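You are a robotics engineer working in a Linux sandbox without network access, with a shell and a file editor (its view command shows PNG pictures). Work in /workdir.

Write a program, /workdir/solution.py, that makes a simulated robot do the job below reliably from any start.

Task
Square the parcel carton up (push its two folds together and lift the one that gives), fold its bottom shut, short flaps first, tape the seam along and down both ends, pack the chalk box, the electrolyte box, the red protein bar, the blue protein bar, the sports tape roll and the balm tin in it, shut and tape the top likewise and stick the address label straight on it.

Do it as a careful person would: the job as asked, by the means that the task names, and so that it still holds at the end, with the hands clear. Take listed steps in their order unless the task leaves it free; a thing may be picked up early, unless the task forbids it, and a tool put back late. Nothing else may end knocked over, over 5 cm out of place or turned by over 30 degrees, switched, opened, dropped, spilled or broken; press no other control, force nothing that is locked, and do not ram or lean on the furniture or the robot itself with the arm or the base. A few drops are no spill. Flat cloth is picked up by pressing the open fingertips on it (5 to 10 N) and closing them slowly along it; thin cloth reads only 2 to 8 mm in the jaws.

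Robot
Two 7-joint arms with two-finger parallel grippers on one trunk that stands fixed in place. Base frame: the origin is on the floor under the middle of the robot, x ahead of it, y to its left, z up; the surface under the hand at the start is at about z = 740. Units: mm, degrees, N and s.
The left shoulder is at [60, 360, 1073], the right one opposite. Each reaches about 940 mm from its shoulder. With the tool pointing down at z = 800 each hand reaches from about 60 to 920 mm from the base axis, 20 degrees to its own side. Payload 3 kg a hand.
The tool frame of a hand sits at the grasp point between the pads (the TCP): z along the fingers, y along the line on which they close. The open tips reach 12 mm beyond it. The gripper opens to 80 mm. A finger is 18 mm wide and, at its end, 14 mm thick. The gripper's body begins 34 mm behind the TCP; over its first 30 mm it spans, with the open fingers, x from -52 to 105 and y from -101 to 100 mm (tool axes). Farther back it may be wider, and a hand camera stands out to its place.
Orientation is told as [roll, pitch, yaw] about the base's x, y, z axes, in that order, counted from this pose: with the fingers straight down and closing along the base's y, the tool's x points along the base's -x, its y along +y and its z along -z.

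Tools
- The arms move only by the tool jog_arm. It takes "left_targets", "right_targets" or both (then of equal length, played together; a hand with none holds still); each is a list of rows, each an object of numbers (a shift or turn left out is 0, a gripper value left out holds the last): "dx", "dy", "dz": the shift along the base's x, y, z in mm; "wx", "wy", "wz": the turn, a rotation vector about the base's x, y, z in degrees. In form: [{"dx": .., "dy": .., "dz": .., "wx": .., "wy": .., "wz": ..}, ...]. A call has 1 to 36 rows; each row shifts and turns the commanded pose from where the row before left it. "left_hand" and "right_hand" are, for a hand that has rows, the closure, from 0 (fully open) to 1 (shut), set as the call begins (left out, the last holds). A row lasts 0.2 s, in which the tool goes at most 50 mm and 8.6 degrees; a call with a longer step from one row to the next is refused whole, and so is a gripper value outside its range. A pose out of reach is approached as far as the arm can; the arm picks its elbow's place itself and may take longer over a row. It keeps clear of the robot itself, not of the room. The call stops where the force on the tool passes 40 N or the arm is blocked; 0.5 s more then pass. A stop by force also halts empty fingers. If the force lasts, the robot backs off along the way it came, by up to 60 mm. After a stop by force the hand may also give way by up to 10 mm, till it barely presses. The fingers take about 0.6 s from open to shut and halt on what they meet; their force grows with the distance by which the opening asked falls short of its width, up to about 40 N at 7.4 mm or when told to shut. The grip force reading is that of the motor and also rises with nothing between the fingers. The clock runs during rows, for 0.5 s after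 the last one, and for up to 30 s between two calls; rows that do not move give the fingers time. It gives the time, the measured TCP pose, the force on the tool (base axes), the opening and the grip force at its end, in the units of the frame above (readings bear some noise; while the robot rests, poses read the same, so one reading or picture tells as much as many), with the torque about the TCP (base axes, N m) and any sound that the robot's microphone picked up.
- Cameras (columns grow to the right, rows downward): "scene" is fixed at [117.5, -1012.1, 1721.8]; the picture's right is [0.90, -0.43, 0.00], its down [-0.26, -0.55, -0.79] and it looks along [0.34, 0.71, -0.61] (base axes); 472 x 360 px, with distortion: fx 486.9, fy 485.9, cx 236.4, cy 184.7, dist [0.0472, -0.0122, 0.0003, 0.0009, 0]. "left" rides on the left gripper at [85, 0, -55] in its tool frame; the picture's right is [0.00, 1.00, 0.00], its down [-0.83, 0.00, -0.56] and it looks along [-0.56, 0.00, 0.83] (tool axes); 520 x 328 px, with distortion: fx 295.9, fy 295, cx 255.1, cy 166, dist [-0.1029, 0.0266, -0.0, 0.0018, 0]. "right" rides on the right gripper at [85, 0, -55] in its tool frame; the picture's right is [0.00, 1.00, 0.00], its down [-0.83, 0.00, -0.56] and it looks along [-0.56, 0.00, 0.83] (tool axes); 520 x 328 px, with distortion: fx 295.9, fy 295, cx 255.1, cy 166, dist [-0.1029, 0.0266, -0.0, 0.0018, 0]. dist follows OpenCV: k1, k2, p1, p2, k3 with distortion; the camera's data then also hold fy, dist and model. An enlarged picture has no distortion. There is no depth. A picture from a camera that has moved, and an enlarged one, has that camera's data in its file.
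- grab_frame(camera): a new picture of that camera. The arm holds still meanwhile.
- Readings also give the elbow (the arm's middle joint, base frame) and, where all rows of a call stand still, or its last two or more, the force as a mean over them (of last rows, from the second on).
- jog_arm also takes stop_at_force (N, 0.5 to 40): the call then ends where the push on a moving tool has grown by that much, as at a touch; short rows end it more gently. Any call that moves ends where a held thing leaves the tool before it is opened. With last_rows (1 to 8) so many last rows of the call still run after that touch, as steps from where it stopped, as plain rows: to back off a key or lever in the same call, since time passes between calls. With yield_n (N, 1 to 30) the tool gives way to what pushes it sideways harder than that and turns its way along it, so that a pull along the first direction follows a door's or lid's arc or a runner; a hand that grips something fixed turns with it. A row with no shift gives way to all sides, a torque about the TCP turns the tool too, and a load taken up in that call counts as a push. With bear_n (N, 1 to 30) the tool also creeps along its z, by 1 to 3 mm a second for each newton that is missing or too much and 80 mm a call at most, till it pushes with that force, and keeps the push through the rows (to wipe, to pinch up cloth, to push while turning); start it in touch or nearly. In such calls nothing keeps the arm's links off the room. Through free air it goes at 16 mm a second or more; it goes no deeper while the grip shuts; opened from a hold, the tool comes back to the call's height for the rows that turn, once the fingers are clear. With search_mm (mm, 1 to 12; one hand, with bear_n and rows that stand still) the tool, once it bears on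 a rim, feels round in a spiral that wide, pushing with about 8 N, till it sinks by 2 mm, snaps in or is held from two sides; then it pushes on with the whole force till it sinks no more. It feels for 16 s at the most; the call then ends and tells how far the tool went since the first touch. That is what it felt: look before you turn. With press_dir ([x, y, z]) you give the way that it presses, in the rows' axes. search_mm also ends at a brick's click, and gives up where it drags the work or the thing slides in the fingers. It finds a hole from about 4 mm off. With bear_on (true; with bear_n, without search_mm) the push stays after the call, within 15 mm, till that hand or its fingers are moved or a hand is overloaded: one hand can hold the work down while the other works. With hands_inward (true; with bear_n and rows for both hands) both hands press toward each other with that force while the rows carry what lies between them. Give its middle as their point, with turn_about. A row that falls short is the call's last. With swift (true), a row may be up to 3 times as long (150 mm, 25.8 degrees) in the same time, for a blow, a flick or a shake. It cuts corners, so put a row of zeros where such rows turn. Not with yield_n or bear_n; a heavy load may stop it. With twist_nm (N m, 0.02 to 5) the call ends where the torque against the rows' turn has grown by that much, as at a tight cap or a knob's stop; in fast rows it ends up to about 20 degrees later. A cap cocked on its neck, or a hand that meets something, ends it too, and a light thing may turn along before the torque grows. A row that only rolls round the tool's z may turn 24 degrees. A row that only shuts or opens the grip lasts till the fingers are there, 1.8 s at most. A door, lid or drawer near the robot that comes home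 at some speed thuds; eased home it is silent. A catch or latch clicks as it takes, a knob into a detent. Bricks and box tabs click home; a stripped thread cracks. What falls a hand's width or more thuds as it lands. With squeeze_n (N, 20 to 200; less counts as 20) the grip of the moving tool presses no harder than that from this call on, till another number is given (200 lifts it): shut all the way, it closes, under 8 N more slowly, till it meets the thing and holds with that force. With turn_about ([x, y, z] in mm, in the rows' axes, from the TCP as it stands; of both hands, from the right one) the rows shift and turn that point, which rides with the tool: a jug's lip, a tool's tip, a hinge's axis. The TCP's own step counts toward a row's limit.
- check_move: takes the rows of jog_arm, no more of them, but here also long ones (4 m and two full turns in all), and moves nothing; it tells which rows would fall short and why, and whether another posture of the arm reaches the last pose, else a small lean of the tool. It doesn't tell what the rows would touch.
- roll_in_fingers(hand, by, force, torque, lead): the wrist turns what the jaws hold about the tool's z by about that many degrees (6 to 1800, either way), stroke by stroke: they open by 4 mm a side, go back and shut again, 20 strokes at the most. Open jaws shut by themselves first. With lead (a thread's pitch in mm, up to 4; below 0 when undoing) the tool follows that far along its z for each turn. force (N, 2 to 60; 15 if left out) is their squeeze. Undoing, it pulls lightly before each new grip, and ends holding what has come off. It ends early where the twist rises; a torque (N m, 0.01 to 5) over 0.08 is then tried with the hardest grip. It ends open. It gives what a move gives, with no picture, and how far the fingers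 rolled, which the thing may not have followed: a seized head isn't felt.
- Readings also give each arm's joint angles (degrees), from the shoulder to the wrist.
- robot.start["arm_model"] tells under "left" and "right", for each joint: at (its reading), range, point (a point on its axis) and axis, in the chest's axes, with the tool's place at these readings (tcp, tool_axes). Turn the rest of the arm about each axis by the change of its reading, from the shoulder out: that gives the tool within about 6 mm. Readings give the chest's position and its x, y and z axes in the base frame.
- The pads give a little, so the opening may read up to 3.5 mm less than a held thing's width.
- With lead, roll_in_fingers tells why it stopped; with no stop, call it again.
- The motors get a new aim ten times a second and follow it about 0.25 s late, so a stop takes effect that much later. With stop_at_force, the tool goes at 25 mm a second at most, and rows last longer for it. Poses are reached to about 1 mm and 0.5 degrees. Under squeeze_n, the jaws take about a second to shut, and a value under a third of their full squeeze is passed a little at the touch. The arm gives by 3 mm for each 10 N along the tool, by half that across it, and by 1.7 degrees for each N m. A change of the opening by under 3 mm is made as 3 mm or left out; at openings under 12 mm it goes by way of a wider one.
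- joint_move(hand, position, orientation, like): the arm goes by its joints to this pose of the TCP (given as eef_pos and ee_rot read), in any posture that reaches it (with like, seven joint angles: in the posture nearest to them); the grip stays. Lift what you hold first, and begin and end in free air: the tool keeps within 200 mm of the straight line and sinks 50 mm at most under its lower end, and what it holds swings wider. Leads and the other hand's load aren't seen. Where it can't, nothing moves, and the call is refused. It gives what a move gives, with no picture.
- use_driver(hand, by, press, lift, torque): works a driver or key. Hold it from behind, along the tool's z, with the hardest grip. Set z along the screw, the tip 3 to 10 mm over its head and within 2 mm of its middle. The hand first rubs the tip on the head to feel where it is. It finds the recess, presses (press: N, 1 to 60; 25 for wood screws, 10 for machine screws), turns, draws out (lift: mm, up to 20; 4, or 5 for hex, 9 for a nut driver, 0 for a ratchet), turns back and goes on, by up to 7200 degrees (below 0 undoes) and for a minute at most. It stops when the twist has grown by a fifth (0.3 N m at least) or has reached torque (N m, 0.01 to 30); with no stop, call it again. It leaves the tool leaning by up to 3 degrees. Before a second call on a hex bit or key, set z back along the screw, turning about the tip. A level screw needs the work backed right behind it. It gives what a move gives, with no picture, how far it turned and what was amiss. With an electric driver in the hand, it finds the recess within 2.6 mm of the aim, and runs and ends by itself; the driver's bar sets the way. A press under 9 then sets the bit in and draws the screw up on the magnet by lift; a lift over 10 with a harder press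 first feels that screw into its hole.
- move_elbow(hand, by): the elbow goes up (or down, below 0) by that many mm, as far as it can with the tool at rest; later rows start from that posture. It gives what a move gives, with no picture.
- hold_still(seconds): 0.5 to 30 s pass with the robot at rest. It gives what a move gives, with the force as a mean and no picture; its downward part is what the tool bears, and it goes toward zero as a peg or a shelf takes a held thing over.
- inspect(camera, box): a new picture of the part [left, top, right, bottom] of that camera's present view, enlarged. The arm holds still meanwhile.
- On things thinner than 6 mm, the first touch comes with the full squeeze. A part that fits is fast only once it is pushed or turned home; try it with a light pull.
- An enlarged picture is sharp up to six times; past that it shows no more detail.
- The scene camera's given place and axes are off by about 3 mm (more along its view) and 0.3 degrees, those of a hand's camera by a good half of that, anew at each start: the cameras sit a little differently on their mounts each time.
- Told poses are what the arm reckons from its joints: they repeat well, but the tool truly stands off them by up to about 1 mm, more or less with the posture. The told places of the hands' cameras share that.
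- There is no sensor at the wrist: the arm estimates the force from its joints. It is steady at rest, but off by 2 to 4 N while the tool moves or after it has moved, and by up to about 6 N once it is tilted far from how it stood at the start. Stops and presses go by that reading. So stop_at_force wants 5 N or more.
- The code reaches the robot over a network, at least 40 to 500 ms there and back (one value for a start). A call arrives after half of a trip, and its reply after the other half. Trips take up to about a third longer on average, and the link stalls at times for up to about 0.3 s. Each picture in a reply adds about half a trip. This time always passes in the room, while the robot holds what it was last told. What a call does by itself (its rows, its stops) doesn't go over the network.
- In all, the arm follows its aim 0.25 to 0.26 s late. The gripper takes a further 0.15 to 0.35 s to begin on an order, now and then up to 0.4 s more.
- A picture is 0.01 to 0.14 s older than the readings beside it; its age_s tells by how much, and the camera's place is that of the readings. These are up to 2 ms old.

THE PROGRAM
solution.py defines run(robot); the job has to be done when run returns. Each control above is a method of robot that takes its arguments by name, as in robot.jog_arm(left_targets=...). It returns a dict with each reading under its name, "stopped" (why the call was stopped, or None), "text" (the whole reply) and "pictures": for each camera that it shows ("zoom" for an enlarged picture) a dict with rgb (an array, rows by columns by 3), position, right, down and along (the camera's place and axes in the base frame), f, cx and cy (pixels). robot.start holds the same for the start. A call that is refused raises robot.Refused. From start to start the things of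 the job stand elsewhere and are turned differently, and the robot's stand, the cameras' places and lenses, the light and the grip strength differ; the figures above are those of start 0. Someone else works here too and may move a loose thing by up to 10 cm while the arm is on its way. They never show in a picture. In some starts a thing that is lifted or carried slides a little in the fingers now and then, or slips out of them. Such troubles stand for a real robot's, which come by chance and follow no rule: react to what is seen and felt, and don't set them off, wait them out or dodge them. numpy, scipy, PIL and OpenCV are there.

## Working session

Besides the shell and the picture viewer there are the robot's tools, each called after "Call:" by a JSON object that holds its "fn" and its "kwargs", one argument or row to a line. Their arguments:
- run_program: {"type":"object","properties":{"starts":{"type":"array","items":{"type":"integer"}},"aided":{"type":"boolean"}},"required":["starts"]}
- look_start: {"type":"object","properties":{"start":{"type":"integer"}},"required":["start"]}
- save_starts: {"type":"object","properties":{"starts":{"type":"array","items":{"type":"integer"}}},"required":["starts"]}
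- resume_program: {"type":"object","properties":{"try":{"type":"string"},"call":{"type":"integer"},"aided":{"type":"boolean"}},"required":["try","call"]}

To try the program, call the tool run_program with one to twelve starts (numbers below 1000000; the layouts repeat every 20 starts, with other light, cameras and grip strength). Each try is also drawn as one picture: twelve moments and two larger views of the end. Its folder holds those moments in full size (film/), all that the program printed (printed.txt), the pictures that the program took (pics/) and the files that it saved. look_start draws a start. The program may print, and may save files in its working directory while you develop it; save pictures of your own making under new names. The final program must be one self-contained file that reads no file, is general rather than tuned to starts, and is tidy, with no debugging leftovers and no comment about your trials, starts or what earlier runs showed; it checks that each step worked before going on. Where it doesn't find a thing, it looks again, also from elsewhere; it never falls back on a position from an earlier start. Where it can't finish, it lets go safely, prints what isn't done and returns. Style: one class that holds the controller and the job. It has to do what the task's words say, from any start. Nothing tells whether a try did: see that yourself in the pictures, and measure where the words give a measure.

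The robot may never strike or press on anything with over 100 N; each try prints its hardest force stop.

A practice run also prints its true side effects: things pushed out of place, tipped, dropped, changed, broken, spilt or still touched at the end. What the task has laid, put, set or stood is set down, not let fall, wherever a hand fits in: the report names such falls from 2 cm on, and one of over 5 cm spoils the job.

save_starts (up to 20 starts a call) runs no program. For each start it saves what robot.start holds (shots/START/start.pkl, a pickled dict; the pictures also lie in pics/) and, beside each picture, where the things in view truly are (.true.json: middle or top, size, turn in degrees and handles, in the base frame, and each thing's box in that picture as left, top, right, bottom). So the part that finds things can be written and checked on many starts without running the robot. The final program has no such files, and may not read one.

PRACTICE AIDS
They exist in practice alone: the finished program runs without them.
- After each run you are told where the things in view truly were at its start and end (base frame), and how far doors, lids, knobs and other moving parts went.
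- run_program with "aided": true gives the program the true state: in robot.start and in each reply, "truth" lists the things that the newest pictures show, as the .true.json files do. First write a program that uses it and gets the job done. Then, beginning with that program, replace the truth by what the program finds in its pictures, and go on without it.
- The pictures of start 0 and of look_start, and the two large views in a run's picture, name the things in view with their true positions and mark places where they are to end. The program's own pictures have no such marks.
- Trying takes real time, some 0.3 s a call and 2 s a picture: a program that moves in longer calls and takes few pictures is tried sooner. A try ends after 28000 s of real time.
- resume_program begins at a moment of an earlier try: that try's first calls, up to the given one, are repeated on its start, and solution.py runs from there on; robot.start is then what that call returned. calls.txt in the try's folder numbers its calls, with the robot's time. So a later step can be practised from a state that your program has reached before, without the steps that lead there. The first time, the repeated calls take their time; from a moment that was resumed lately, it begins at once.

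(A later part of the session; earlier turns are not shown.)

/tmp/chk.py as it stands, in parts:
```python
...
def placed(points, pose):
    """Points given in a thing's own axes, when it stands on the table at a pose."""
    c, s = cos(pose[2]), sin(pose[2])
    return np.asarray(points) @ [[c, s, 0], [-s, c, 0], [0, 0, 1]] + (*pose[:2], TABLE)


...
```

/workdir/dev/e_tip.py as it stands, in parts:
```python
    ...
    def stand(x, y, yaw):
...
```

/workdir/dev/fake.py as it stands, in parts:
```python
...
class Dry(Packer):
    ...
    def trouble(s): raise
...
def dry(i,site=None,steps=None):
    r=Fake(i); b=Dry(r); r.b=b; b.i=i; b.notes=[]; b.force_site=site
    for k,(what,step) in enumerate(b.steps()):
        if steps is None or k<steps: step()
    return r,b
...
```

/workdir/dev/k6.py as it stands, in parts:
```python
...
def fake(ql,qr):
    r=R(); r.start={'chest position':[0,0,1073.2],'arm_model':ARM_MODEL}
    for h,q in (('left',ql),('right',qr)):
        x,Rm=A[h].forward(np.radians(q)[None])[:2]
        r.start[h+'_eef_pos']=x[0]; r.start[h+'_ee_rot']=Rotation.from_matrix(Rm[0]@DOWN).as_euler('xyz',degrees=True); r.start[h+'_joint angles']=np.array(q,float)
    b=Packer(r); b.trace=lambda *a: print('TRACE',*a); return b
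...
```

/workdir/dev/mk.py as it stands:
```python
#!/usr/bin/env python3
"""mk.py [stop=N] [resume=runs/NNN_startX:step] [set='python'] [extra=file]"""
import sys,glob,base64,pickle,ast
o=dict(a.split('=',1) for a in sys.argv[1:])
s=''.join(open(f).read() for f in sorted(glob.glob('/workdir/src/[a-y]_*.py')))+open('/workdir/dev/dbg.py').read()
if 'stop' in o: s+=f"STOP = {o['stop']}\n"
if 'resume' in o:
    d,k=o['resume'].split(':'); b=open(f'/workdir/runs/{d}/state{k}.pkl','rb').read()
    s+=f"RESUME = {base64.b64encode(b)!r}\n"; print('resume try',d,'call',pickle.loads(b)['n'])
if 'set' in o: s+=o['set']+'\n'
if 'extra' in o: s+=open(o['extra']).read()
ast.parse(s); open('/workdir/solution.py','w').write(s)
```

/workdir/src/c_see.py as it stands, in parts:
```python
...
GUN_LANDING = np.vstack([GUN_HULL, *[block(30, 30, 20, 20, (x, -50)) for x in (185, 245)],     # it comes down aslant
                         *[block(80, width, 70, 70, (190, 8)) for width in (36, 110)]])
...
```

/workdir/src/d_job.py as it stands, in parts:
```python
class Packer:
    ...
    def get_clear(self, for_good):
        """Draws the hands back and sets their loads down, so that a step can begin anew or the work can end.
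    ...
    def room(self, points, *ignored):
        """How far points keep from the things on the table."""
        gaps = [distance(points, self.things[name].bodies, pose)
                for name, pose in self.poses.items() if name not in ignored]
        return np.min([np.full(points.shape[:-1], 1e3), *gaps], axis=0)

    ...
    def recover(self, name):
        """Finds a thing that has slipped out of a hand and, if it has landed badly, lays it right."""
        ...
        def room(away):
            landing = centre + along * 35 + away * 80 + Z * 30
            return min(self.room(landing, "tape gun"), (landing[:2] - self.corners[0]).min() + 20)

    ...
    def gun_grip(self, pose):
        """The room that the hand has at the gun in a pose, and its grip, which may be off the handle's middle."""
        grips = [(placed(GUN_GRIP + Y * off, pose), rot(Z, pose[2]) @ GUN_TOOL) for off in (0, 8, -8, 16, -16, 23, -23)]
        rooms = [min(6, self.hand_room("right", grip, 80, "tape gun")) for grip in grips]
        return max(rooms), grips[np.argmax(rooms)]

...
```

```bash
cd /workdir && ls && ls dev keep && grep -n "GUN_LANDING\|def landing\|def flip_gun\|def tip_gun\|def drag_gun" -r src/ && cat dev/all.sh
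```

```text
chk
dev
keep
old
pics
runs
shots
solution.py
src
start0
dev:
all.sh
bare.pkl
base.py
col.py
cstat.py
dbg.py
drawlays.py
e_behind.py
e_drop.py
e_gun.py
e_jolt.py
e_label.py
e_lat.py
e_mix.py
e_reseat.py
e_right.py
e_tip.py
e_wall.py
ed.py
fake.py
final.py
found.pkl
fuzz.py
k6.py
kin.py
kk.py
last.sh
lay.py
lays.py
mk.py
mont.py
ortho.py
p5.py
pv.py
sitemap.py
sites.py
sum.sh
t_aim.py
t_gun.py
t_held.py
t_item.py
t_near.py
t_open.py
t_over.py
t_recentre.py
t_right.py
t_tape.py
t_tape2.py
t_tin.py
t_tin2.py
t_tin238.py
t_tin3.py
t_tin4.py
t_up.py
tails101.py
why.py
x1.py
x2.py
x3.py

keep:
090_start122
090_start125
090_start127
090_start128
090_start129
090_start130
090_start131
090_start134
090_start135
090_start138
090_start139
final_16a.py
final_18a.py
final_19a.py
final_21a.py
src/d_job.py:509:    def tip_gun(self):
src/d_job.py:522:    def drag_gun(self, spot, tools, shift):
src/d_job.py:533:    def flip_gun(self):
src/d_job.py:535:        def landing(at):
src/d_job.py:536:            return (min(15, self.room(placed(GUN_LANDING, at), "tape gun").min(), self.gun_grip(at)[0] + 9)
src/c_see.py:210:GUN_LANDING = np.vstack([GUN_HULL, *[block(30, 30, 20, 20, (x, -50)) for x in (185, 245)],     # it comes down aslant
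#!/bin/bash
cd /workdir; export OMP_NUM_THREADS=1; python3 dev/fake.py 0 1 2 3 4 5 6 7 8 9 > /tmp/f1.txt 2>&1 & python3 dev/fake.py 10 11 12 13 14 15 16 17 18 19 > /tmp/f2.txt 2>&1; wait; cat /tmp/f1.txt /tmp/f2.txt | sed 's/ t[0-9]* calls.*//' | paste - - | tr -s ' \t' ' '
```

```bash
cd /workdir && sed -n 395,600p src/d_job.py; sed -n 195,225p src/c_see.py
```

```text
        for name in ("carton", "tape gun", "leaflet", "label", *reversed(ITEMS)):
            if not self.sight(name, views) and name != "leaflet":
                self.find(name, "left" if name in ITEMS else "right")
        self.corners = table_corners(views)
        self.fence()
        self.choose_site()

    def fence(self):
        """Notes what bounds the table: the wall behind all things, and the benches next door with what is on them."""
        self.poses["wall"] = vec(max(self.corners[1, 0], *[pose[0] + 150 for pose in self.poses.values()]), 0, 90)
        self.poses["right bench"] = vec(0, self.corners[0, 1] - 30, 0)
        self.poses["left bench"] = vec(0, self.corners[1, 1] + 100, 180)

    # ---- after a fall ----

    def recover(self, name):
        """Finds a thing that has slipped out of a hand and, if it has landed badly, lays it right."""
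        if self.things[name].shape is not THINGS[name].shape:
            self.fallen.add(name)
        for _ in range(7):
            if name in self.fallen:
                hand = self.hand_for(name)
                self.set_jaws(hand, 80)
                self.find(name, hand)
            if self.things[name].shape not in (THINGS[name].shape, OVERTURNED.shape):
                if not (self.make_way(name) or self.move_gun_off(name)):
                    self.topple(self.hand_for(name), name)
            elif name == "tape gun" and self.gun_access(self.poses[name]) < -4:
                self.free_gun()
            elif self.things[name] is OVERTURNED:
                self.flip_gun()
            else:
                return
            self.fallen.add(name)
        raise Trouble(f"the {name} does not come to lie the right way")

    def hand_for(self, name):
        """The hand that is to handle a thing."""
        if name not in ITEMS:
            return "right"
        self.pack_with(reaching_hand(self.poses[name]) if name in self.poses else "left")
        return self.packing

    def pack_with(self, hand):
        if hand != self.packing:
            self.park(self.packing)
        self.packing = hand

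    def topple(self, hand, name):
        """Pinches a thing that stands on its edge by its top, and tilts it as far as the table lets the hand go."""
        def way(side, camera_behind):
            foot = centre + along * ahead + across * side * half + Z * 4
            arc = [(foot + turn @ (Z * (height + 2) - across * side * half), turn @ lean(along, 0, camera_behind))
                   for turn in (rot(along, side * angle) for angle in range(0, 71, 2))]
            arc = [pose for pose in arc if (pose[0] + hull(2 * half) @ pose[1].T)[:, 2].min() > TABLE + 2.5]
            return [self.raised(hand, arc[0], 130), shifted(arc[0], -Z * 4), *arc[::-4][::-1],
                    shifted(arc[-1], -40 * arc[-1][1][:, 2])]

        def merit(how):
            landing = placed(np.vstack(thing.shape()) * (1, 1, 0.1), self.poses[name]) + across * how[0] * height
            right_way = 8 * how[0] * ((thing is NOSE_DOWN) - (thing is ON_EDGE or thing is TIN_ON_RIM))
            return (min(20, self.plan(hand, way(*how))[0]) + min(10, self.hand_room(hand, way(*how)[-2], 60, name))
                    + min(10, self.room(landing, name).min(), (landing[:, :2] - self.corners[0]).min()) + right_way)

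        thing = self.things[name]
        ahead, _, _, half, _, height, _ = thing.bodies[0]
        self.set_jaws(hand, 2 * half + 30)
        for centre, along, across in self.sightings(name, hand):
            poses = way(*max([(side, behind) for side in (1, -1) for behind in (True, False)], key=merit))
            room = self.hand_room(hand, poses[1], 2 * half + 30, name)
            if room < 0 and thing is ON_EDGE:
                return self.tip_gun()
            if room < -12:
                if name in ITEMS and self.rake(name, -60):
                    return
                raise Trouble(f"the hand has no room at the {name}")
            self.swing(hand, poses)
        self.move(**{hand: shifted(poses[1], Z * 30)}, stop_at_force=14)
        self.move(**{hand: poses[1]}, step=8, stop_at_force=14)
        if self.set_jaws(hand, 0, 7, squeeze_n=20) < 10:
            seat = self.poses[name]
            self.move(**{hand: poses[0]}, jaws={hand: 2 * half + 30})
            self.find(name, hand)
            if self.is_at(name, seat):      # so it does not stand on its edge after all
                self.things[name] = THINGS[name]
            raise Trouble(f"the {name} is not in the fingers")
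        self.trace("pinched")
        self.move(**{hand: poses[2:-1]}, step=10, turn=4, stop_at_force=20, may_stop=True)
        self.trace("tilted")
        self.set_jaws(hand, self.opening(hand) + 18, squeeze_n=200)
        self.move(**{hand: poses[-1]}, step=5)
        self.nudge(hand, Z * 60)
        self.trace("toppled")

    def gun_access(self, pose):
        """The room that the right hand has at the gun's handle, among the other things and within the arm's reach."""
        room, grip = self.gun_grip(pose)
        if self.things["tape gun"] is OVERTURNED:
            grip = by_the_end(pose, True)
            room = min(6, self.hand_room("right", grip, 60, "tape gun"))
        reach = np.linalg.norm((grip[0] - 210 * grip[1][:, 2] - self.arms["right"].points[0])[:2])
        return min(room, (reach - 240) / 3, (700 - reach) / 3)

    def free_gun(self, bonus=lambda pose: 0):
        """Presses on the gun over its roll and slides it to where the hand can take it; bonus() favours poses."""
        def merit(shift):
            points = placed(GUN_HULL * (1, side, 1), pose) + np.linspace(0.4, 1, 4)[:, None, None] * shift
            return (self.gun_access(pose + shift) + bonus(pose + shift) - 0.03 * np.linalg.norm(shift)
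                    + min(10, self.room(points, "tape gun").min(), (points[-1, :12, :2] - self.corners[0]).min()))

        pose, side = self.poses["tape gun"], -1 if self.things["tape gun"] is OVERTURNED else 1
        self.drag_gun((35, 3 + 5 * side, 58), [lean(level(a), tilt) for a in range(0, 360, 30) for tilt in (0, 25)],
                      max((level(a) * d for a in range(0, 360, 20) for d in range(30, 301, 30)), key=merit))

    def tip_gun(self):
        """Draws the standing gun by the top of its roll away from what leaves no room to pinch it; it may tip over."""
        def room(away):
            landing = centre + along * 35 + away * 80 + Z * 30
            return min(self.room(landing, "tape gun"), (landing[:2] - self.corners[0]).min() + 20)

        centre, along, across = self.place("tape gun")
        away = max((across, -across), key=room)
        if room(away) < 45:
            raise Trouble("the tape gun has no room to lie down")
        tools = [lean(-away, tilt, behind) for tilt in (12, 25, 38) for behind in (True, False)]
        self.drag_gun((35, 0, 105), tools, away * 75)

    def drag_gun(self, spot, tools, shift):
        """Presses on a spot of the gun, with the handiest of these tool axes, and draws it along."""
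        def ease(press):
            way = [press, shifted(press, shift)]
            return (min(15, self.plan("right", way)[0], *[self.hand_room("right", at, 10, "tape gun") for at in way])
                    - 30 * press[1][2, 2])

        presses = [touching(placed(spot, self.poses["tape gun"]), Z, tool) for tool in tools]
        self.set_jaws("right", 10)
        self.drag("right", "tape gun", max(presses, key=ease), shift)

    def flip_gun(self):
        """Lifts the overturned gun by the end of its handle, so that it hangs, and lays it down on its other side."""
        def landing(at):
            return (min(15, self.room(placed(GUN_LANDING, at), "tape gun").min(), self.gun_grip(at)[0] + 9)
                    - 0.05 * abs(at - self.gun_seat).sum())

        def way(behind, sense):
            pose = self.poses["tape gun"]
            grip = by_the_end(pose, behind)
            foot, u = placed((153, -17.5, 0), seat), level(seat[2])
            arc = [(foot - u * 288 * cos(a) + Z * (288 * sin(a) + 29 * cos(a) + max(0, a - 70)),
                    lean(u, 25, not behind)) for a in range(90, -1, -15)]
            halfway = level(pose[2] + (seat[2] - pose[2] + 180) % 360 / 2 - 180 * sense)
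            hanging = [self.raised("right", grip, 350), shifted(arc[0], Z * 70)]
            return [grip, shifted(grip, Z * 45), hanging[0],
                    ((hanging[0][0] + hanging[1][0]) / 2, lean(halfway, 0, behind)), hanging[1], *arc]

        def grasp():
            how[:] = max([(behind, sense) for behind in (True, False) for sense in (0, 1)],
                         key=lambda choice: self.plan("right", way(*choice))[0])
            return way(*how)

        seat = max((self.gun_seat + (x, y, turn) for x in (0, 40, -40) for y in range(-80, 81, 20)
                    for turn in range(-45, 46, 15)), key=landing)
        self.trace("landing %s %d, was %d" % (seat.round(), landing(seat), landing(self.gun_seat)), None)
        how = []
        self.set_jaws("right", 60)
        self.move(right=self.approach("right", "tape gun", grasp), step=10, stop_at_force=14)
        if not 15 < self.set_jaws("right", 0, 7, squeeze_n=20) < 28:
            raise Trouble("the tape gun is not in the fingers")
        self.fallen.add("tape gun")
        self.move(right=way(*how)[1:3], step=15)
        self.trace("hangs")
        self.move(right=way(*how)[3:6], step=20, turn=5)
        self.trace("turned")
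        self.move(right=way(*how)[6:-2], step=12)
        self.move(right=way(*how)[-2:], step=6, stop_at_force=15, may_stop=True)
        self.trace("laid")
        self.poses["tape gun"] = seat
        self.set_jaws("right", 60, squeeze_n=200)
        self.nudge("right", Z * 60)

    # ---- making room ----

    def choose_site(self):
        """Picks the place for the carton that suits the arms best and has the least in its way."""
        sites = np.array([(x, y, TABLE) for x in range(440, 620, 5) for y in range(-130, 100, 5)])
        room = self.room(sites[:, None] + WORK_ROOM @ rot(Z, SEAM).T, "carton", "tape gun", *ITEMS).min(1)
        loose = sum(np.interp(leeway(name, self.poses[name], sites), [-1, 0, 12], [-weight, -3, 0])
                    for name, weight in {"tape gun": 16, **dict.fromkeys(ITEMS, 8)}.items())
        x, y = sites.T[:2]
        reach = np.min([x - 475, y + 45, 0.35 * (x - 520) - 18 - y, 600 - x - 0.5 * y, x - self.corners[0, 0] - 140], 0)
        score = (4 * room.clip(None, 4) + room.clip(None, 15) + loose + 4 * reach.clip(None, 0)
                 - 0.002 * ((sites - BEST_SITE) ** 2).sum(1))
        self.site = sites[np.argmax(score)]
        self.trace("site %s room %d reach %d" % (self.site[:2], room[np.argmax(score)], reach[np.argmax(score)]))

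    def make_room(self):
        for name in ("tape gun", *ITEMS):
            self.set_aside(name)

    def set_aside(self, name):
        """Moves a thing, if it lies in the way of the work."""
        self.recover(name)
        if leeway(name, self.poses[name], self.site[None])[0] < 0:
            if name in ITEMS:
                self.pick(name)
            else:
    for view in views:
        mask = cv2.morphologyEx(shows(view, "table").astype(np.uint8), cv2.MORPH_OPEN, np.ones((7, 7)))
        bare |= cv2.remap(mask, project(view, grid).astype(np.float32), None, cv2.INTER_NEAREST)
    labels, stats = cv2.connectedComponentsWithStats(bare, connectivity=4)[1:3]
    return np.percentile(grid[labels == 1 + np.argmax(stats[1:, 4]), :2], [1, 99], axis=0)


# ---- the things ----

ON_LEGS, UPRIGHT = 189, 105         # the height of the carton's upper hinges: on its open top flaps, or on its bottom
GUN_GRIP = vec(-45, -17.5, 29)      # in the gun's axes: x toward the roller, y toward the blade's side
GUN_ROLLER = vec(141.5, -50.5, 29)
GUN_TOOL = rot(Y, -24) @ np.diag([1.0, -1.0, -1.0])
GUN_HULL = np.vstack([disc(116, 0, 58, (35, 8.5))[::3], block(26, 26, 0, 56, GUN_ROLLER[:2]),
                      [(-155, -17, 12), (-100, -17, 12), (90, -20, 0)]])
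GUN_LANDING = np.vstack([GUN_HULL, *[block(30, 30, 20, 20, (x, -50)) for x in (185, 245)],     # it comes down aslant
                         *[block(80, width, 70, 70, (190, 8)) for width in (36, 110)]])
GUN_HAND = GUN_GRIP + hull(50) @ GUN_TOOL.T
BRACE_POSTURE = (-30, 42, 65, 105, -3, 68, -116)
TAPE_POSTURE = (-86, 58, 98, 131, -112, 16, 70)
PARK_POSTURE = (10, -38, -4, 135, 6, 78, -64)

# The items go on two piles, one on each side of the seam: floor is the height that one lies at, middle and reach
# are how far its middle and the TCP are off the seam, and tilt is how far the fingers lean toward the near wall.
ITEMS = {
    "chalk box": Item(70, 50, 34, "white", 1, 4, 46, 23, -3),
    "electrolyte box": Item(82, 46, 26, "green", -1, 4, 38, 38, 12),
    "red protein bar": Item(90, 32, 19, "red", -1, 30, 36, 37, 12),
    "blue protein bar": Item(90, 32, 19, "blue", -1, 49, 36, 37, 12),
    "sports tape roll": Item(52, 52, 25, "purple", 1, 38, 38, 34, 10),
    "balm tin": Item(52, 52, 22, "yellow", 1, 63, 38, 36, 12)}
```

```bash
cd /workdir && cat dev/e_tip.py; sed -n 1,200p dev/fake.py
```

```text
def run(robot):
    b = begin(robot); b.robot.n = 200
    b.aim = {h: b.pose(h) for h in HANDS}
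    b.gun_home = b.gun_seat = vec(546, -325, -3); b.poses['tape gun'] = vec(440, -230, -3); b.fallen.add('tape gun')
    def stand(x, y, yaw):
        b.take_gun()
        G = rot(Z, yaw) @ rot(Y, -35) @ np.column_stack([-X, -Z, -Y])
        pose = vec(x, y, TABLE + 54) + G @ (GUN_GRIP - (35, 8.5, 29)), G @ GUN_TOOL
        out = -G[:, 2]
        b.swing('right', [shifted(pose, Z * 200 - out * 60), shifted(pose, Z * 15 - out * 60), pose])
        b.move(right=[shifted(pose, Z * 15 - out * 60), shifted(pose, Z * 15)], step=20)
        b.move(right=shifted(pose, -Z * 10), step=3, stop_at_force=6, may_stop=True)
        b.trace('stood')
        b.release('right', 80)
        b.nudge('right', -out * 70, step=5, may_stop=True); b.nudge('right', Z * 200)
        back = level(yaw); b.poses.pop('tape gun', None)
        arc = [(vec(x, y, TABLE + 52 + 12) + back * (np.radians(35 - a) * 52 + 150 * cos(a) - 37 * sin(a)) + Z * (150 * sin(a) + 37 * cos(a)), lean(level(yaw + 90), 20)) for a in range(44, -14, -8)]
        b.set_jaws('right', 0); b.swing('right', [shifted(arc[0], Z * 60), arc[0], arc[-1]])
        b.move(right=arc, step=8, stop_at_force=10, may_stop=True); b.nudge('right', Z * 200)
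        b.poses['tape gun'] = vec(x, y, 0); b.fallen.add('tape gun'); b.trace('standing')
    try:
        for x, y, yaw in CASES:
            stand(x, y, yaw)
            try: b.recover('tape gun')
            except Trouble: b.trouble(); b.get_clear(False); b.recover('tape gun')
            b.trace('recovered')
    except Exception: log(traceback.format_exc()); b.trace('x')
"""kinematic dry run: fake.py layouts... ; prints per step the least joint room and the least hand clearance"""
import sys,glob,pickle,inspect,time,collections; sys.path.insert(0,'/workdir/dev')
for f in sorted(glob.glob('/workdir/src/[a-y]_*.py')): exec(compile(open(f).read(),f,'exec'))
import lays
found=pickle.load(open('/workdir/dev/found.pkl','rb'))
BARE=pickle.load(open('/workdir/dev/bare.pkl','rb'))
WALL=990
class Fake:
    class Refused(Exception): pass
    def __init__(s,i):
        s.start=pickle.load(open(f'/workdir/shots/{i}/start.pkl','rb')); s.t=0; s.calls=0; s.ones=0
        ch=np.array(s.start['chest position'],float); s.arms={h:read_arm(s.start['arm_model'][h],ch) for h in HANDS}
        s.q={h:np.radians(s.start[h+'_joint angles']) for h in HANDS}; s.o=dict(left=80,right=80); s.low={}
        s.P={h:tuple(v[0] for v in forward(s.arms[h],s.q[h][None])[:2]) for h in HANDS}; s.start.update(s.rep())
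    def rep(s):
        r=dict(clock=s.t,stopped=None,text='heard: rip'); s.calls+=1
        for h in HANDS:
            r[h+'_eef_pos']=s.P[h][0]; r[h+'_ee_rot']=Rotation.from_matrix(s.P[h][1]@DOWN).as_euler('xyz',degrees=True); r[h+'_opening']=s.o[h]; r[h+'_joint angles']=np.degrees(s.q[h]); r[h+'_wrist_force']=Z*2.5*s.ones; r[h+'_grasp_force']=24
        return r
    def where(s):
        fr=[f.function for f in inspect.stack(0)]
        return [f for f in fr if f in vars(Packer) and f not in('move','nudge','set_jaws','swing','turn_joints','run','sightings','attempt','lift','approach','grasp')]+['-']
    def note(s,key,v):
        s.low[key]=min(s.low.get(key,1e9),v)
    def check(s,h,w):
        b=s.b; o=HANDS[h=='left']; tcp,R=s.P[h]; pts=tcp+b.outline(h)@R.T
        if w in('open_tube',): pts=pts[:-18]
        for n,p in b.poses.items():
            if n!='carton': s.note((w,h[0],n),distance(pts,b.things[n].bodies,p).min())
        sk=skeleton(s.arms[h],s.q[h][None])[0]
        for n,p in b.poses.items(): s.note((w,h[0],n.split()[0]+'/arm'),distance(sk[10:26],b.things[n].bodies,p).min()-60)
        if h in b.loads and b.loads[h].name=='tape gun': s.note((w,h[0],'load/arm'),cKDTree(skeleton(s.arms[o],s.q[o][None])[0]).query(pts[-len(b.loads[h].points):])[0].min()-55)
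        s.note((w,h[0],'table/arm'),sk[10:26,2].min()-TABLE-55)
    def jog_arm(s,**k):
        W=s.where(); w=W[0]
        for h in HANDS:
            if h+'_hand' in k:
                o=80*(1-k[h+'_hand'])
                if o==0: o={'stand_up':3.3,'true_up':3.3,'fold_long':3.3,'take_gun':22,'take_label':.2}.get(w,0)
                if o==0 and w=='pick': o=ITEMS[s.b.item].width-1
                s.o[h]=o
        n=len(k.get('left_targets') or k['right_targets']); assert 1<=n<=36; s.ones=s.ones+1 if n<=2 else 0
        for j in range(n):
            for h in HANDS:
                if h+'_targets' not in k: continue
                r=k[h+'_targets'][j]; d=vec(r['dx'],r['dy'],r['dz']); t=vec(r['wx'],r['wy'],r['wz']); assert np.linalg.norm(d)<=50 and np.linalg.norm(t)<=8.6,(w,d,t)
                if not (d.any() or abs(t).max()>1e-6): continue
                s.P[h]=s.P[h][0]+d,Rotation.from_rotvec(t,degrees=True).as_matrix()@s.P[h][1]
                o=HANDS[h=='left']; oth=skeleton(s.arms[o],s.q[o][None])[0]; q,room=solve(s.arms[h],s.P[h],s.q[h][None],4,lambda l:np.full(len(l),1e3)); s.q[h]=q[0]
                s.note((w,h[0],'JOINT'),room[0]); s.note((w,h[0],'ARMS'),(np.linalg.norm(skeleton(s.arms[h],q)[0,10:,None]-oth,axis=2).min()-120)/2); s.check(h,w)
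        s.t+=n*.2+.8; return s.rep()
    def joint_move(s,hand,position,orientation,like):
        w=s.where()[0]; q0=s.q[hand]
        for q in np.linspace(q0,np.radians(like),12):
            s.q[hand]=q; s.P[hand]=tuple(v[0] for v in forward(s.arms[hand],q[None])[:2]); s.check(hand,w+'~')
        s.t+=1+np.degrees(abs(q-q0).max())/40; return s.rep()
    def hold_still(s,seconds): s.t+=seconds; return s.rep()
class Dry(Packer):
    def trace(s,tag,cam=None):
        if tag.startswith(("site","swing","aside","spot","rake","way","slid")): s.notes.append(tag+('' if tag[1]!='w' else ':'+s.robot.where()[1]))
    def planned(s,h,room,path): pass
    def look(s,h): return None
    def sight(s,name,views,rigid=1): return True
    def pick(s,name): old=getattr(s,'item',None); s.item=name; Packer.pick(s,name); s.item=old
    def inside(s,*a): pass
    def roller_in_hand(s): return (GUN_ROLLER - GUN_GRIP) @ GUN_TOOL
    def trouble(s): raise
    def lies_inside(s,name):
        Packer.lies_inside(s,name); return True
    def watch(s):
        if s.things['carton'] is STANDING_TUBE and s.poses['carton'][3]>80: s.poses['carton'][3]=88
        return Packer.watch(s)
    def survey(s):
        F=found[s.i]; T=lays.truth(s.i)
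        s.poses={'carton':vec(*F['flat']),'tape gun':vec(*F['gun']),'label':vec(*F['label']),'leaflet':vec(*F['leaflet']),**{n:vec(*T[n]['centre'][:2],T[n]['yaw']) for n in ITEMS}}
        for spots in SURVEY: s.move(**{h: viewpoint(vec(*spot, TABLE), X, np.interp(spot[0], [450, 900], [5, 25]), 560) for h, spot in zip(HANDS, spots)})
        s.corners=np.percentile(BARE[s.i][:,:2],[1,99],axis=0); s.corners[0,0]+=70*(s.i==14); s.corners[1,0]=WALL; s.fence(); s.choose_site()
        if s.force_site is not None: s.site=vec(*s.force_site,TABLE)
Packer.trace=Packer.planned=None
fit=lambda v,t,g,r=0:(1,np.array(g,float)); share=lambda *a:.1; taped=lambda *a:[1]; patches=lambda *a:[]; carried=lambda *a:None
def dry(i,site=None,steps=None):
    r=Fake(i); b=Dry(r); r.b=b; b.i=i; b.notes=[]; b.force_site=site
    for k,(what,step) in enumerate(b.steps()):
        if steps is None or k<steps: step()
    return r,b
if __name__=='__main__':
    for i in map(int,sys.argv[1:]):
        t0=time.time(); r,b=dry(i)
        bad=[f'{w}.{h}.{n.split()[0] if "/" not in n else n}={v:.0f}' for (w,h,n),v in r.low.items() if v<(9 if n=='JOINT' else 2 if n=='ARMS' else 0) and not (w=='open_tube' and n=='tape gun' and v>-4) and not (w in('pick',) and n in ITEMS) and not (w=='take_gun' and n=='tape gun') and not (w=='take_label' and n=='label') and not (w=='fold_long' and n=='ARMS' and v>-6)]
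        print(i,*b.notes,'t%.0f calls %d cpu%.0f'%(r.t,r.calls,time.time()-t0),'\n    ',*bad,flush=True)
```

```bash
cd /workdir && cat > /tmp/land.py <<'EOF'
import sys; sys.argv=['x']
exec(open('/workdir/dev/fake.py').read().split("if __name__")[0])
for i in range(20):
    r,b=dry(i,steps=2)
    def landing(at):
        return (min(15, b.room(placed(GUN_LANDING, at), "tape gun").min(), b.gun_grip(at)[0] + 9) - 0.05 * abs(at - b.gun_seat).sum())
    if getattr(b,'gun_seat',None) is None: b.gun_seat=b.poses['tape gun']
    b.things['carton']=b.things['carton']
    t=time.time()
    seat = max((b.gun_seat + (x, y, turn) for x in (0, 40, -40) for y in range(-80, 81, 20) for turn in range(-45, 46, 15)), key=landing)
    print(i, b.gun_seat.round(), (seat-b.gun_seat).round(), round(landing(seat)), round(landing(b.gun_seat)), '%.1fs'%(time.time()-t), flush=True)
EOF
OMP_NUM_THREADS=1 python3 /tmp/land.py; python3 dev/mk.py resume=117_start239:5 set='CASES=[(430,-222,0),(440,-240,15)]' extra=dev/e_tip.py
```

```text
0 [ 629. -262.  -17.] [0. 0. 0.] 15 15 1.7s
1 [ 532. -361.  -13.] [0. 0. 0.] 15 15 1.7s
2 [ 636. -304.    2.] [0. 0. 0.] 15 15 1.7s
3 [ 588. -330.   -6.] [-40. -20.   0.] 10 -1 1.7s
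4 [ 485. -307.    2.] [0. 0. 0.] 15 15 1.7s
5 [ 687. -351.    0.] [0. 0. 0.] 15 15 1.7s
6 [ 435. -306.    2.] [0. 0. 0.] 15 15 1.7s
7 [ 476. -224.   -1.] [  0. -40. -15.] 12 -12 1.7s
8 [ 680. -315.    0.] [0. 0. 0.] 14 14 1.7s
9 [ 435. -258.    2.] [0. 0. 0.] 15 15 1.7s
10 [ 587. -356.    2.] [0. 0. 0.] 15 15 1.7s
11 [ 518. -439.    1.] [0. 0. 0.] 15 15 1.7s
12 [ 684. -296.    4.] [  0. -40.   0.] 11 -3 1.7s
13 [ 530. -289.    2.] [  0.   0. -15.] 14 -20 1.6s
14 [ 614. -205.   -6.] [  0. -20.   0.] 14 11 1.6s
15 [ 675. -355.    4.] [ 40.   0. -15.] 12 2 1.6s
16 [ 490. -307.    2.] [0. 0. 0.] 15 15 1.6s
17 [ 609. -278.    6.] [0. 0. 0.] 15 15 1.6s
18 [ 596. -242.    7.] [  0.   0. -15.] 14 -15 1.6s
19 [ 549. -327.   -4.] [-40.   0.   0.] 13 -21 1.6s
resume try 117_start239 call 160
```

Call:
{"fn": "resume_program", "kwargs": {
  "try": "117_start239",
  "call": 200,
  "aided": true
}}

```text
start 239: the program ran to its end; ended at 504 s after 17 calls; force stops 0; side effects: none; picture: runs/121_start239/film.png
truly, at the start (base frame, mm): parcel carton middle [531.0, 112.0, 742.0], turned -79.0 degrees; chalk box middle [748.0, 205.0, 757.0], turned -147.0 degrees; parcel carton inside top [487.0, 103.0, 828.0], turned -79.0 degrees; electrolyte box middle [423.0, 409.0, 753.0], turned 93.0 degrees; red protein bar middle [402.0, 268.0, 749.0], turned -124.0 degrees; blue protein bar middle [639.0, 383.0, 749.0], turned -178.0 degrees; sports tape roll middle [336.0, 393.0, 752.0], turned -133.0 degrees; balm tin middle [533.0, 442.0, 751.0], turned 87.0 degrees; address label middle [656.0, -490.0, 815.0], turned -85.0 degrees; parcel carton back bottom flap middle [473.0, -73.0, 752.0], turned to 0.0 degrees (shut 90.0, open 0.0); parcel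 carton back wall middle [565.0, -54.0, 752.0], turned to 178.0 degrees (shut 90.0, open 0.0); parcel carton right bottom flap middle [484.0, -107.0, 745.0], turned to -0.0 degrees (shut 90.0, open 0.0); parcel carton right wall middle [572.0, -89.0, 745.0], turned to 2.0 degrees (shut 90.0, open 0.0); parcel carton front bottom flap middle [439.0, 94.0, 742.0], turned to 0.0 degrees (shut 90.0, open 0.0); parcel carton back top flap middle [657.0, -36.0, 752.0], turned to 0.0 degrees (shut 90.0, open 0.0); parcel carton left bottom flap middle [436.0, 129.0, 749.0], turned to 0.0 degrees (shut 90.0, open 0.0)
truly, at the end (base frame, mm): parcel carton middle [410.0, -66.0, 876.0], turned -63.0 degrees; chalk box middle [748.0, 205.0, 757.0], turned -147.0 degrees; parcel carton inside top [487.0, -26.0, 921.0], turned -63.0 degrees; electrolyte box middle [423.0, 409.0, 753.0], turned 93.0 degrees; blue protein bar middle [639.0, 383.0, 749.0], turned -178.0 degrees; sports tape roll middle [336.0, 393.0, 752.0], turned -133.0 degrees; address label middle [656.0, -490.0, 815.0], turned -85.0 degrees; red tape gun middle [478.0, -339.0, 769.0], turned -25.0 degrees; parcel carton right wall middle [543.0, -134.0, 876.0], turned to 89.9 degrees (shut 90.0, open 0.0); parcel carton right top flap middle [543.0, -134.0, 787.0], turned to 0.0 degrees (shut 90.0, open 0.0); parcel carton right bottom flap middle [523.0, -96.0, 925.0], turned to 87.6 degrees (shut 90.0, open 0.0); parcel carton front top flap middle [410.0, -66.0, 783.0], turned to 0.2 degrees (shut 90.0, open 0.0); label feeder middle [682.0, -488.0, 777.0], turned -85.0 degrees; parcel carton front bottom flap middle [440.0, -50.0, 953.0], turned to 53.0 degrees (shut 90.0, open 0.0); parcel carton back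 bottom flap middle [534.0, -2.0, 953.0], turned to 53.0 degrees (shut 90.0, open 0.0); parcel carton back wall middle [564.0, 14.0, 876.0], turned to 90.1 degrees (shut 90.0, open 0.0)
truly, parts that move: parcel carton back bottom flap turns from 90 (shut) to 0 (open) degrees: 0 at the start, 0 to 53 on the way, 53 at the end; parcel carton back wall turns from 90 (shut) to 0 (open) degrees: 178 at the start, 90.1 to 178 on the way, 90.1 at the end; parcel carton right bottom flap turns from 90 (shut) to 0 (open) degrees: -0 at the start, -0 to 87.6 on the way, 87.6 at the end; parcel carton right wall turns from 90 (shut) to 0 (open) degrees: 2 at the start, 2 to 89.9 on the way, 89.9 at the end; parcel carton front bottom flap turns from 90 (shut) to 0 (open) degrees: 0 at the start, 0 to 53 on the way, 53 at the end; parcel carton back top flap turns from 90 (shut) to 0 (open) degrees: 0 at the start, 0 to 1.4 on the way, 1.4 at the end; parcel carton left bottom flap turns from 90 (shut) to 0 (open) degrees: 0 at the start, 0 to 87.6 on the way, 87.6 at the end; parcel carton left wall turns from 90 (shut) to 0 (open) degrees: 89.9 at the start, 89.9 to 89.9 on the way, 89.9 at the end
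```

```bash
cd /workdir && cat runs/121_start239/log.txt | tail -40; cat runs/121_start239/printed.txt | tail; ls runs | tail -8; sed -n 1,12p runs/120_start239/log.txt; tail -5 runs/120_start239/calls.txt
```

```text
      forms 0.97 0.00 0.58 0.30 ([484.0, -335.0, 769.0], -25.0, 0)
43   see tape gun q0.97 [484, -335, -24] err 0.3 0.0 0.6 
44   see tape gun q0.98 [485, -334, -24] err 0.6 0.5 0.8 
45   see tape gun q0.98 [485, -334, -24] err 0.8 0.6 0.8 
   STOPPED #216 jog_arm stopped in row 4 (right hand): the held thing left the tool; the commanded pose is now the measured one
Traceback (most recent call last):
  File "solution.py", line 2191, in run
    stand(x, y, yaw)
    ~~~~~^^^^^^^^^^^
  File "solution.py", line 2174, in stand
    b.take_gun()
    ~~~~~~~~~~^^
  File "solution.py", line 1633, in take_gun
    self.lift("right", "tape gun", grip, GUN_HULL, 22)
    ~~~~~~~~~^^^^^^^^^^^^^^^^^^^^^^^^^^^^^^^^^^^^^^^^^
  File "solution.py", line 868, in lift
    self.move(**{hand: [self.raised(hand, grip, h) for h in (60, 150)]}, step=20)
    ~~~~~~~~~^^^^^^^^^^^^^^^^^^^^^^^^^^^^^^^^^^^^^^^^^^^^^^^^^^^^^^^^^^^^^^^^^^^^
  File "solution.py", line 2134, in _move2
    try: return _move(self, *a, **k)
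                ~~~~~^^^^^^^^^^^^^^^
  File "solution.py", line 729, in move
    raise Trouble(why)
<run_path>.Trouble: stopped in row 4 (right hand): the held thing left the tool; the commanded pose is now the measured one

46 x #217 t503 [410, -66, 876] -63.0 90 fbf=53 kbf=53 L [0,-1,-2] o79.8 m36 R [0,-1,-3] o0.0 m20
117_start229
117_start239
117_start247
117_start251
118_start239
119_start239
120_start239
121_start239
      forms 0.97 0.04 0.57 0.28 ([484.0, -335.0, 769.0], -25.0, 0)
43   see tape gun q0.97 [484, -335, -24] err 0.3 0.1 0.6 
44   see tape gun q0.98 [485, -334, -24] err 0.6 0.6 0.8 
45   see tape gun q0.99 [485, -334, -24] err 0.9 0.5 0.9 
46 lifted #216 t504  L [0,-1,-3] o79.8 m36 R [0,0,-6] o22.0 g24 m17
47 stood #221 t515 [410, -66, 876] -63.0 90 fbf=53 kbf=53 L [-1,0,-2] o79.8 m36 R [-2,-1,-2] o22.0 m47
48 standing #230 t544 [410, -66, 876] -63.0 90 fbf=53 kbf=53 L [-1,-1,-2] o79.8 m36 R [-1,-1,0] o0.0 m56
      forms 0.43 0.00 0.00 0.00 ([552.0, -223.0, 789.0], 177.0, 90)
49   see tape gun q0.43 [578, -228, -5] err 26.5 -4.9 -2.3 FAIL
      forms 0.53 0.24 0.81 0.12 ([552.0, -223.0, 789.0], 177.0, 90)
50   see tape gun q0.81 [549, -207, 169] err -2.9 16.1 -7.9 
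51 pressed #247 t578 [410, -66, 876] -63.0 90 fbf=53 kbf=53 L [-1,0,0] o79.8 m36 R [-2,-1,14] o10.4 m32
508 1140.6 s joint_move
509 1142.2 s joint_move
510 1143.3 s jog_arm
511 1143.8 s grab_frame
512 1146.1 s grab_frame
```

```bash
cd /workdir && python3 - <<'EOF'
p='dev/e_tip.py'
s=open(p).read()
s=s.replace("""            stand(x, y, yaw)
""","""            try: stand(x, y, yaw)
            except Trouble: b.trouble(); b.get_clear(False); b.recover('tape gun'); stand(x, y, yaw)
""")
open(p,'w').write(s)
EOF
python3 dev/mk.py resume=117_start239:5 set='CASES=[(430,-222,0),(440,-240,15)]' extra=dev/e_tip.py
```

```text
resume try 117_start239 call 160
```

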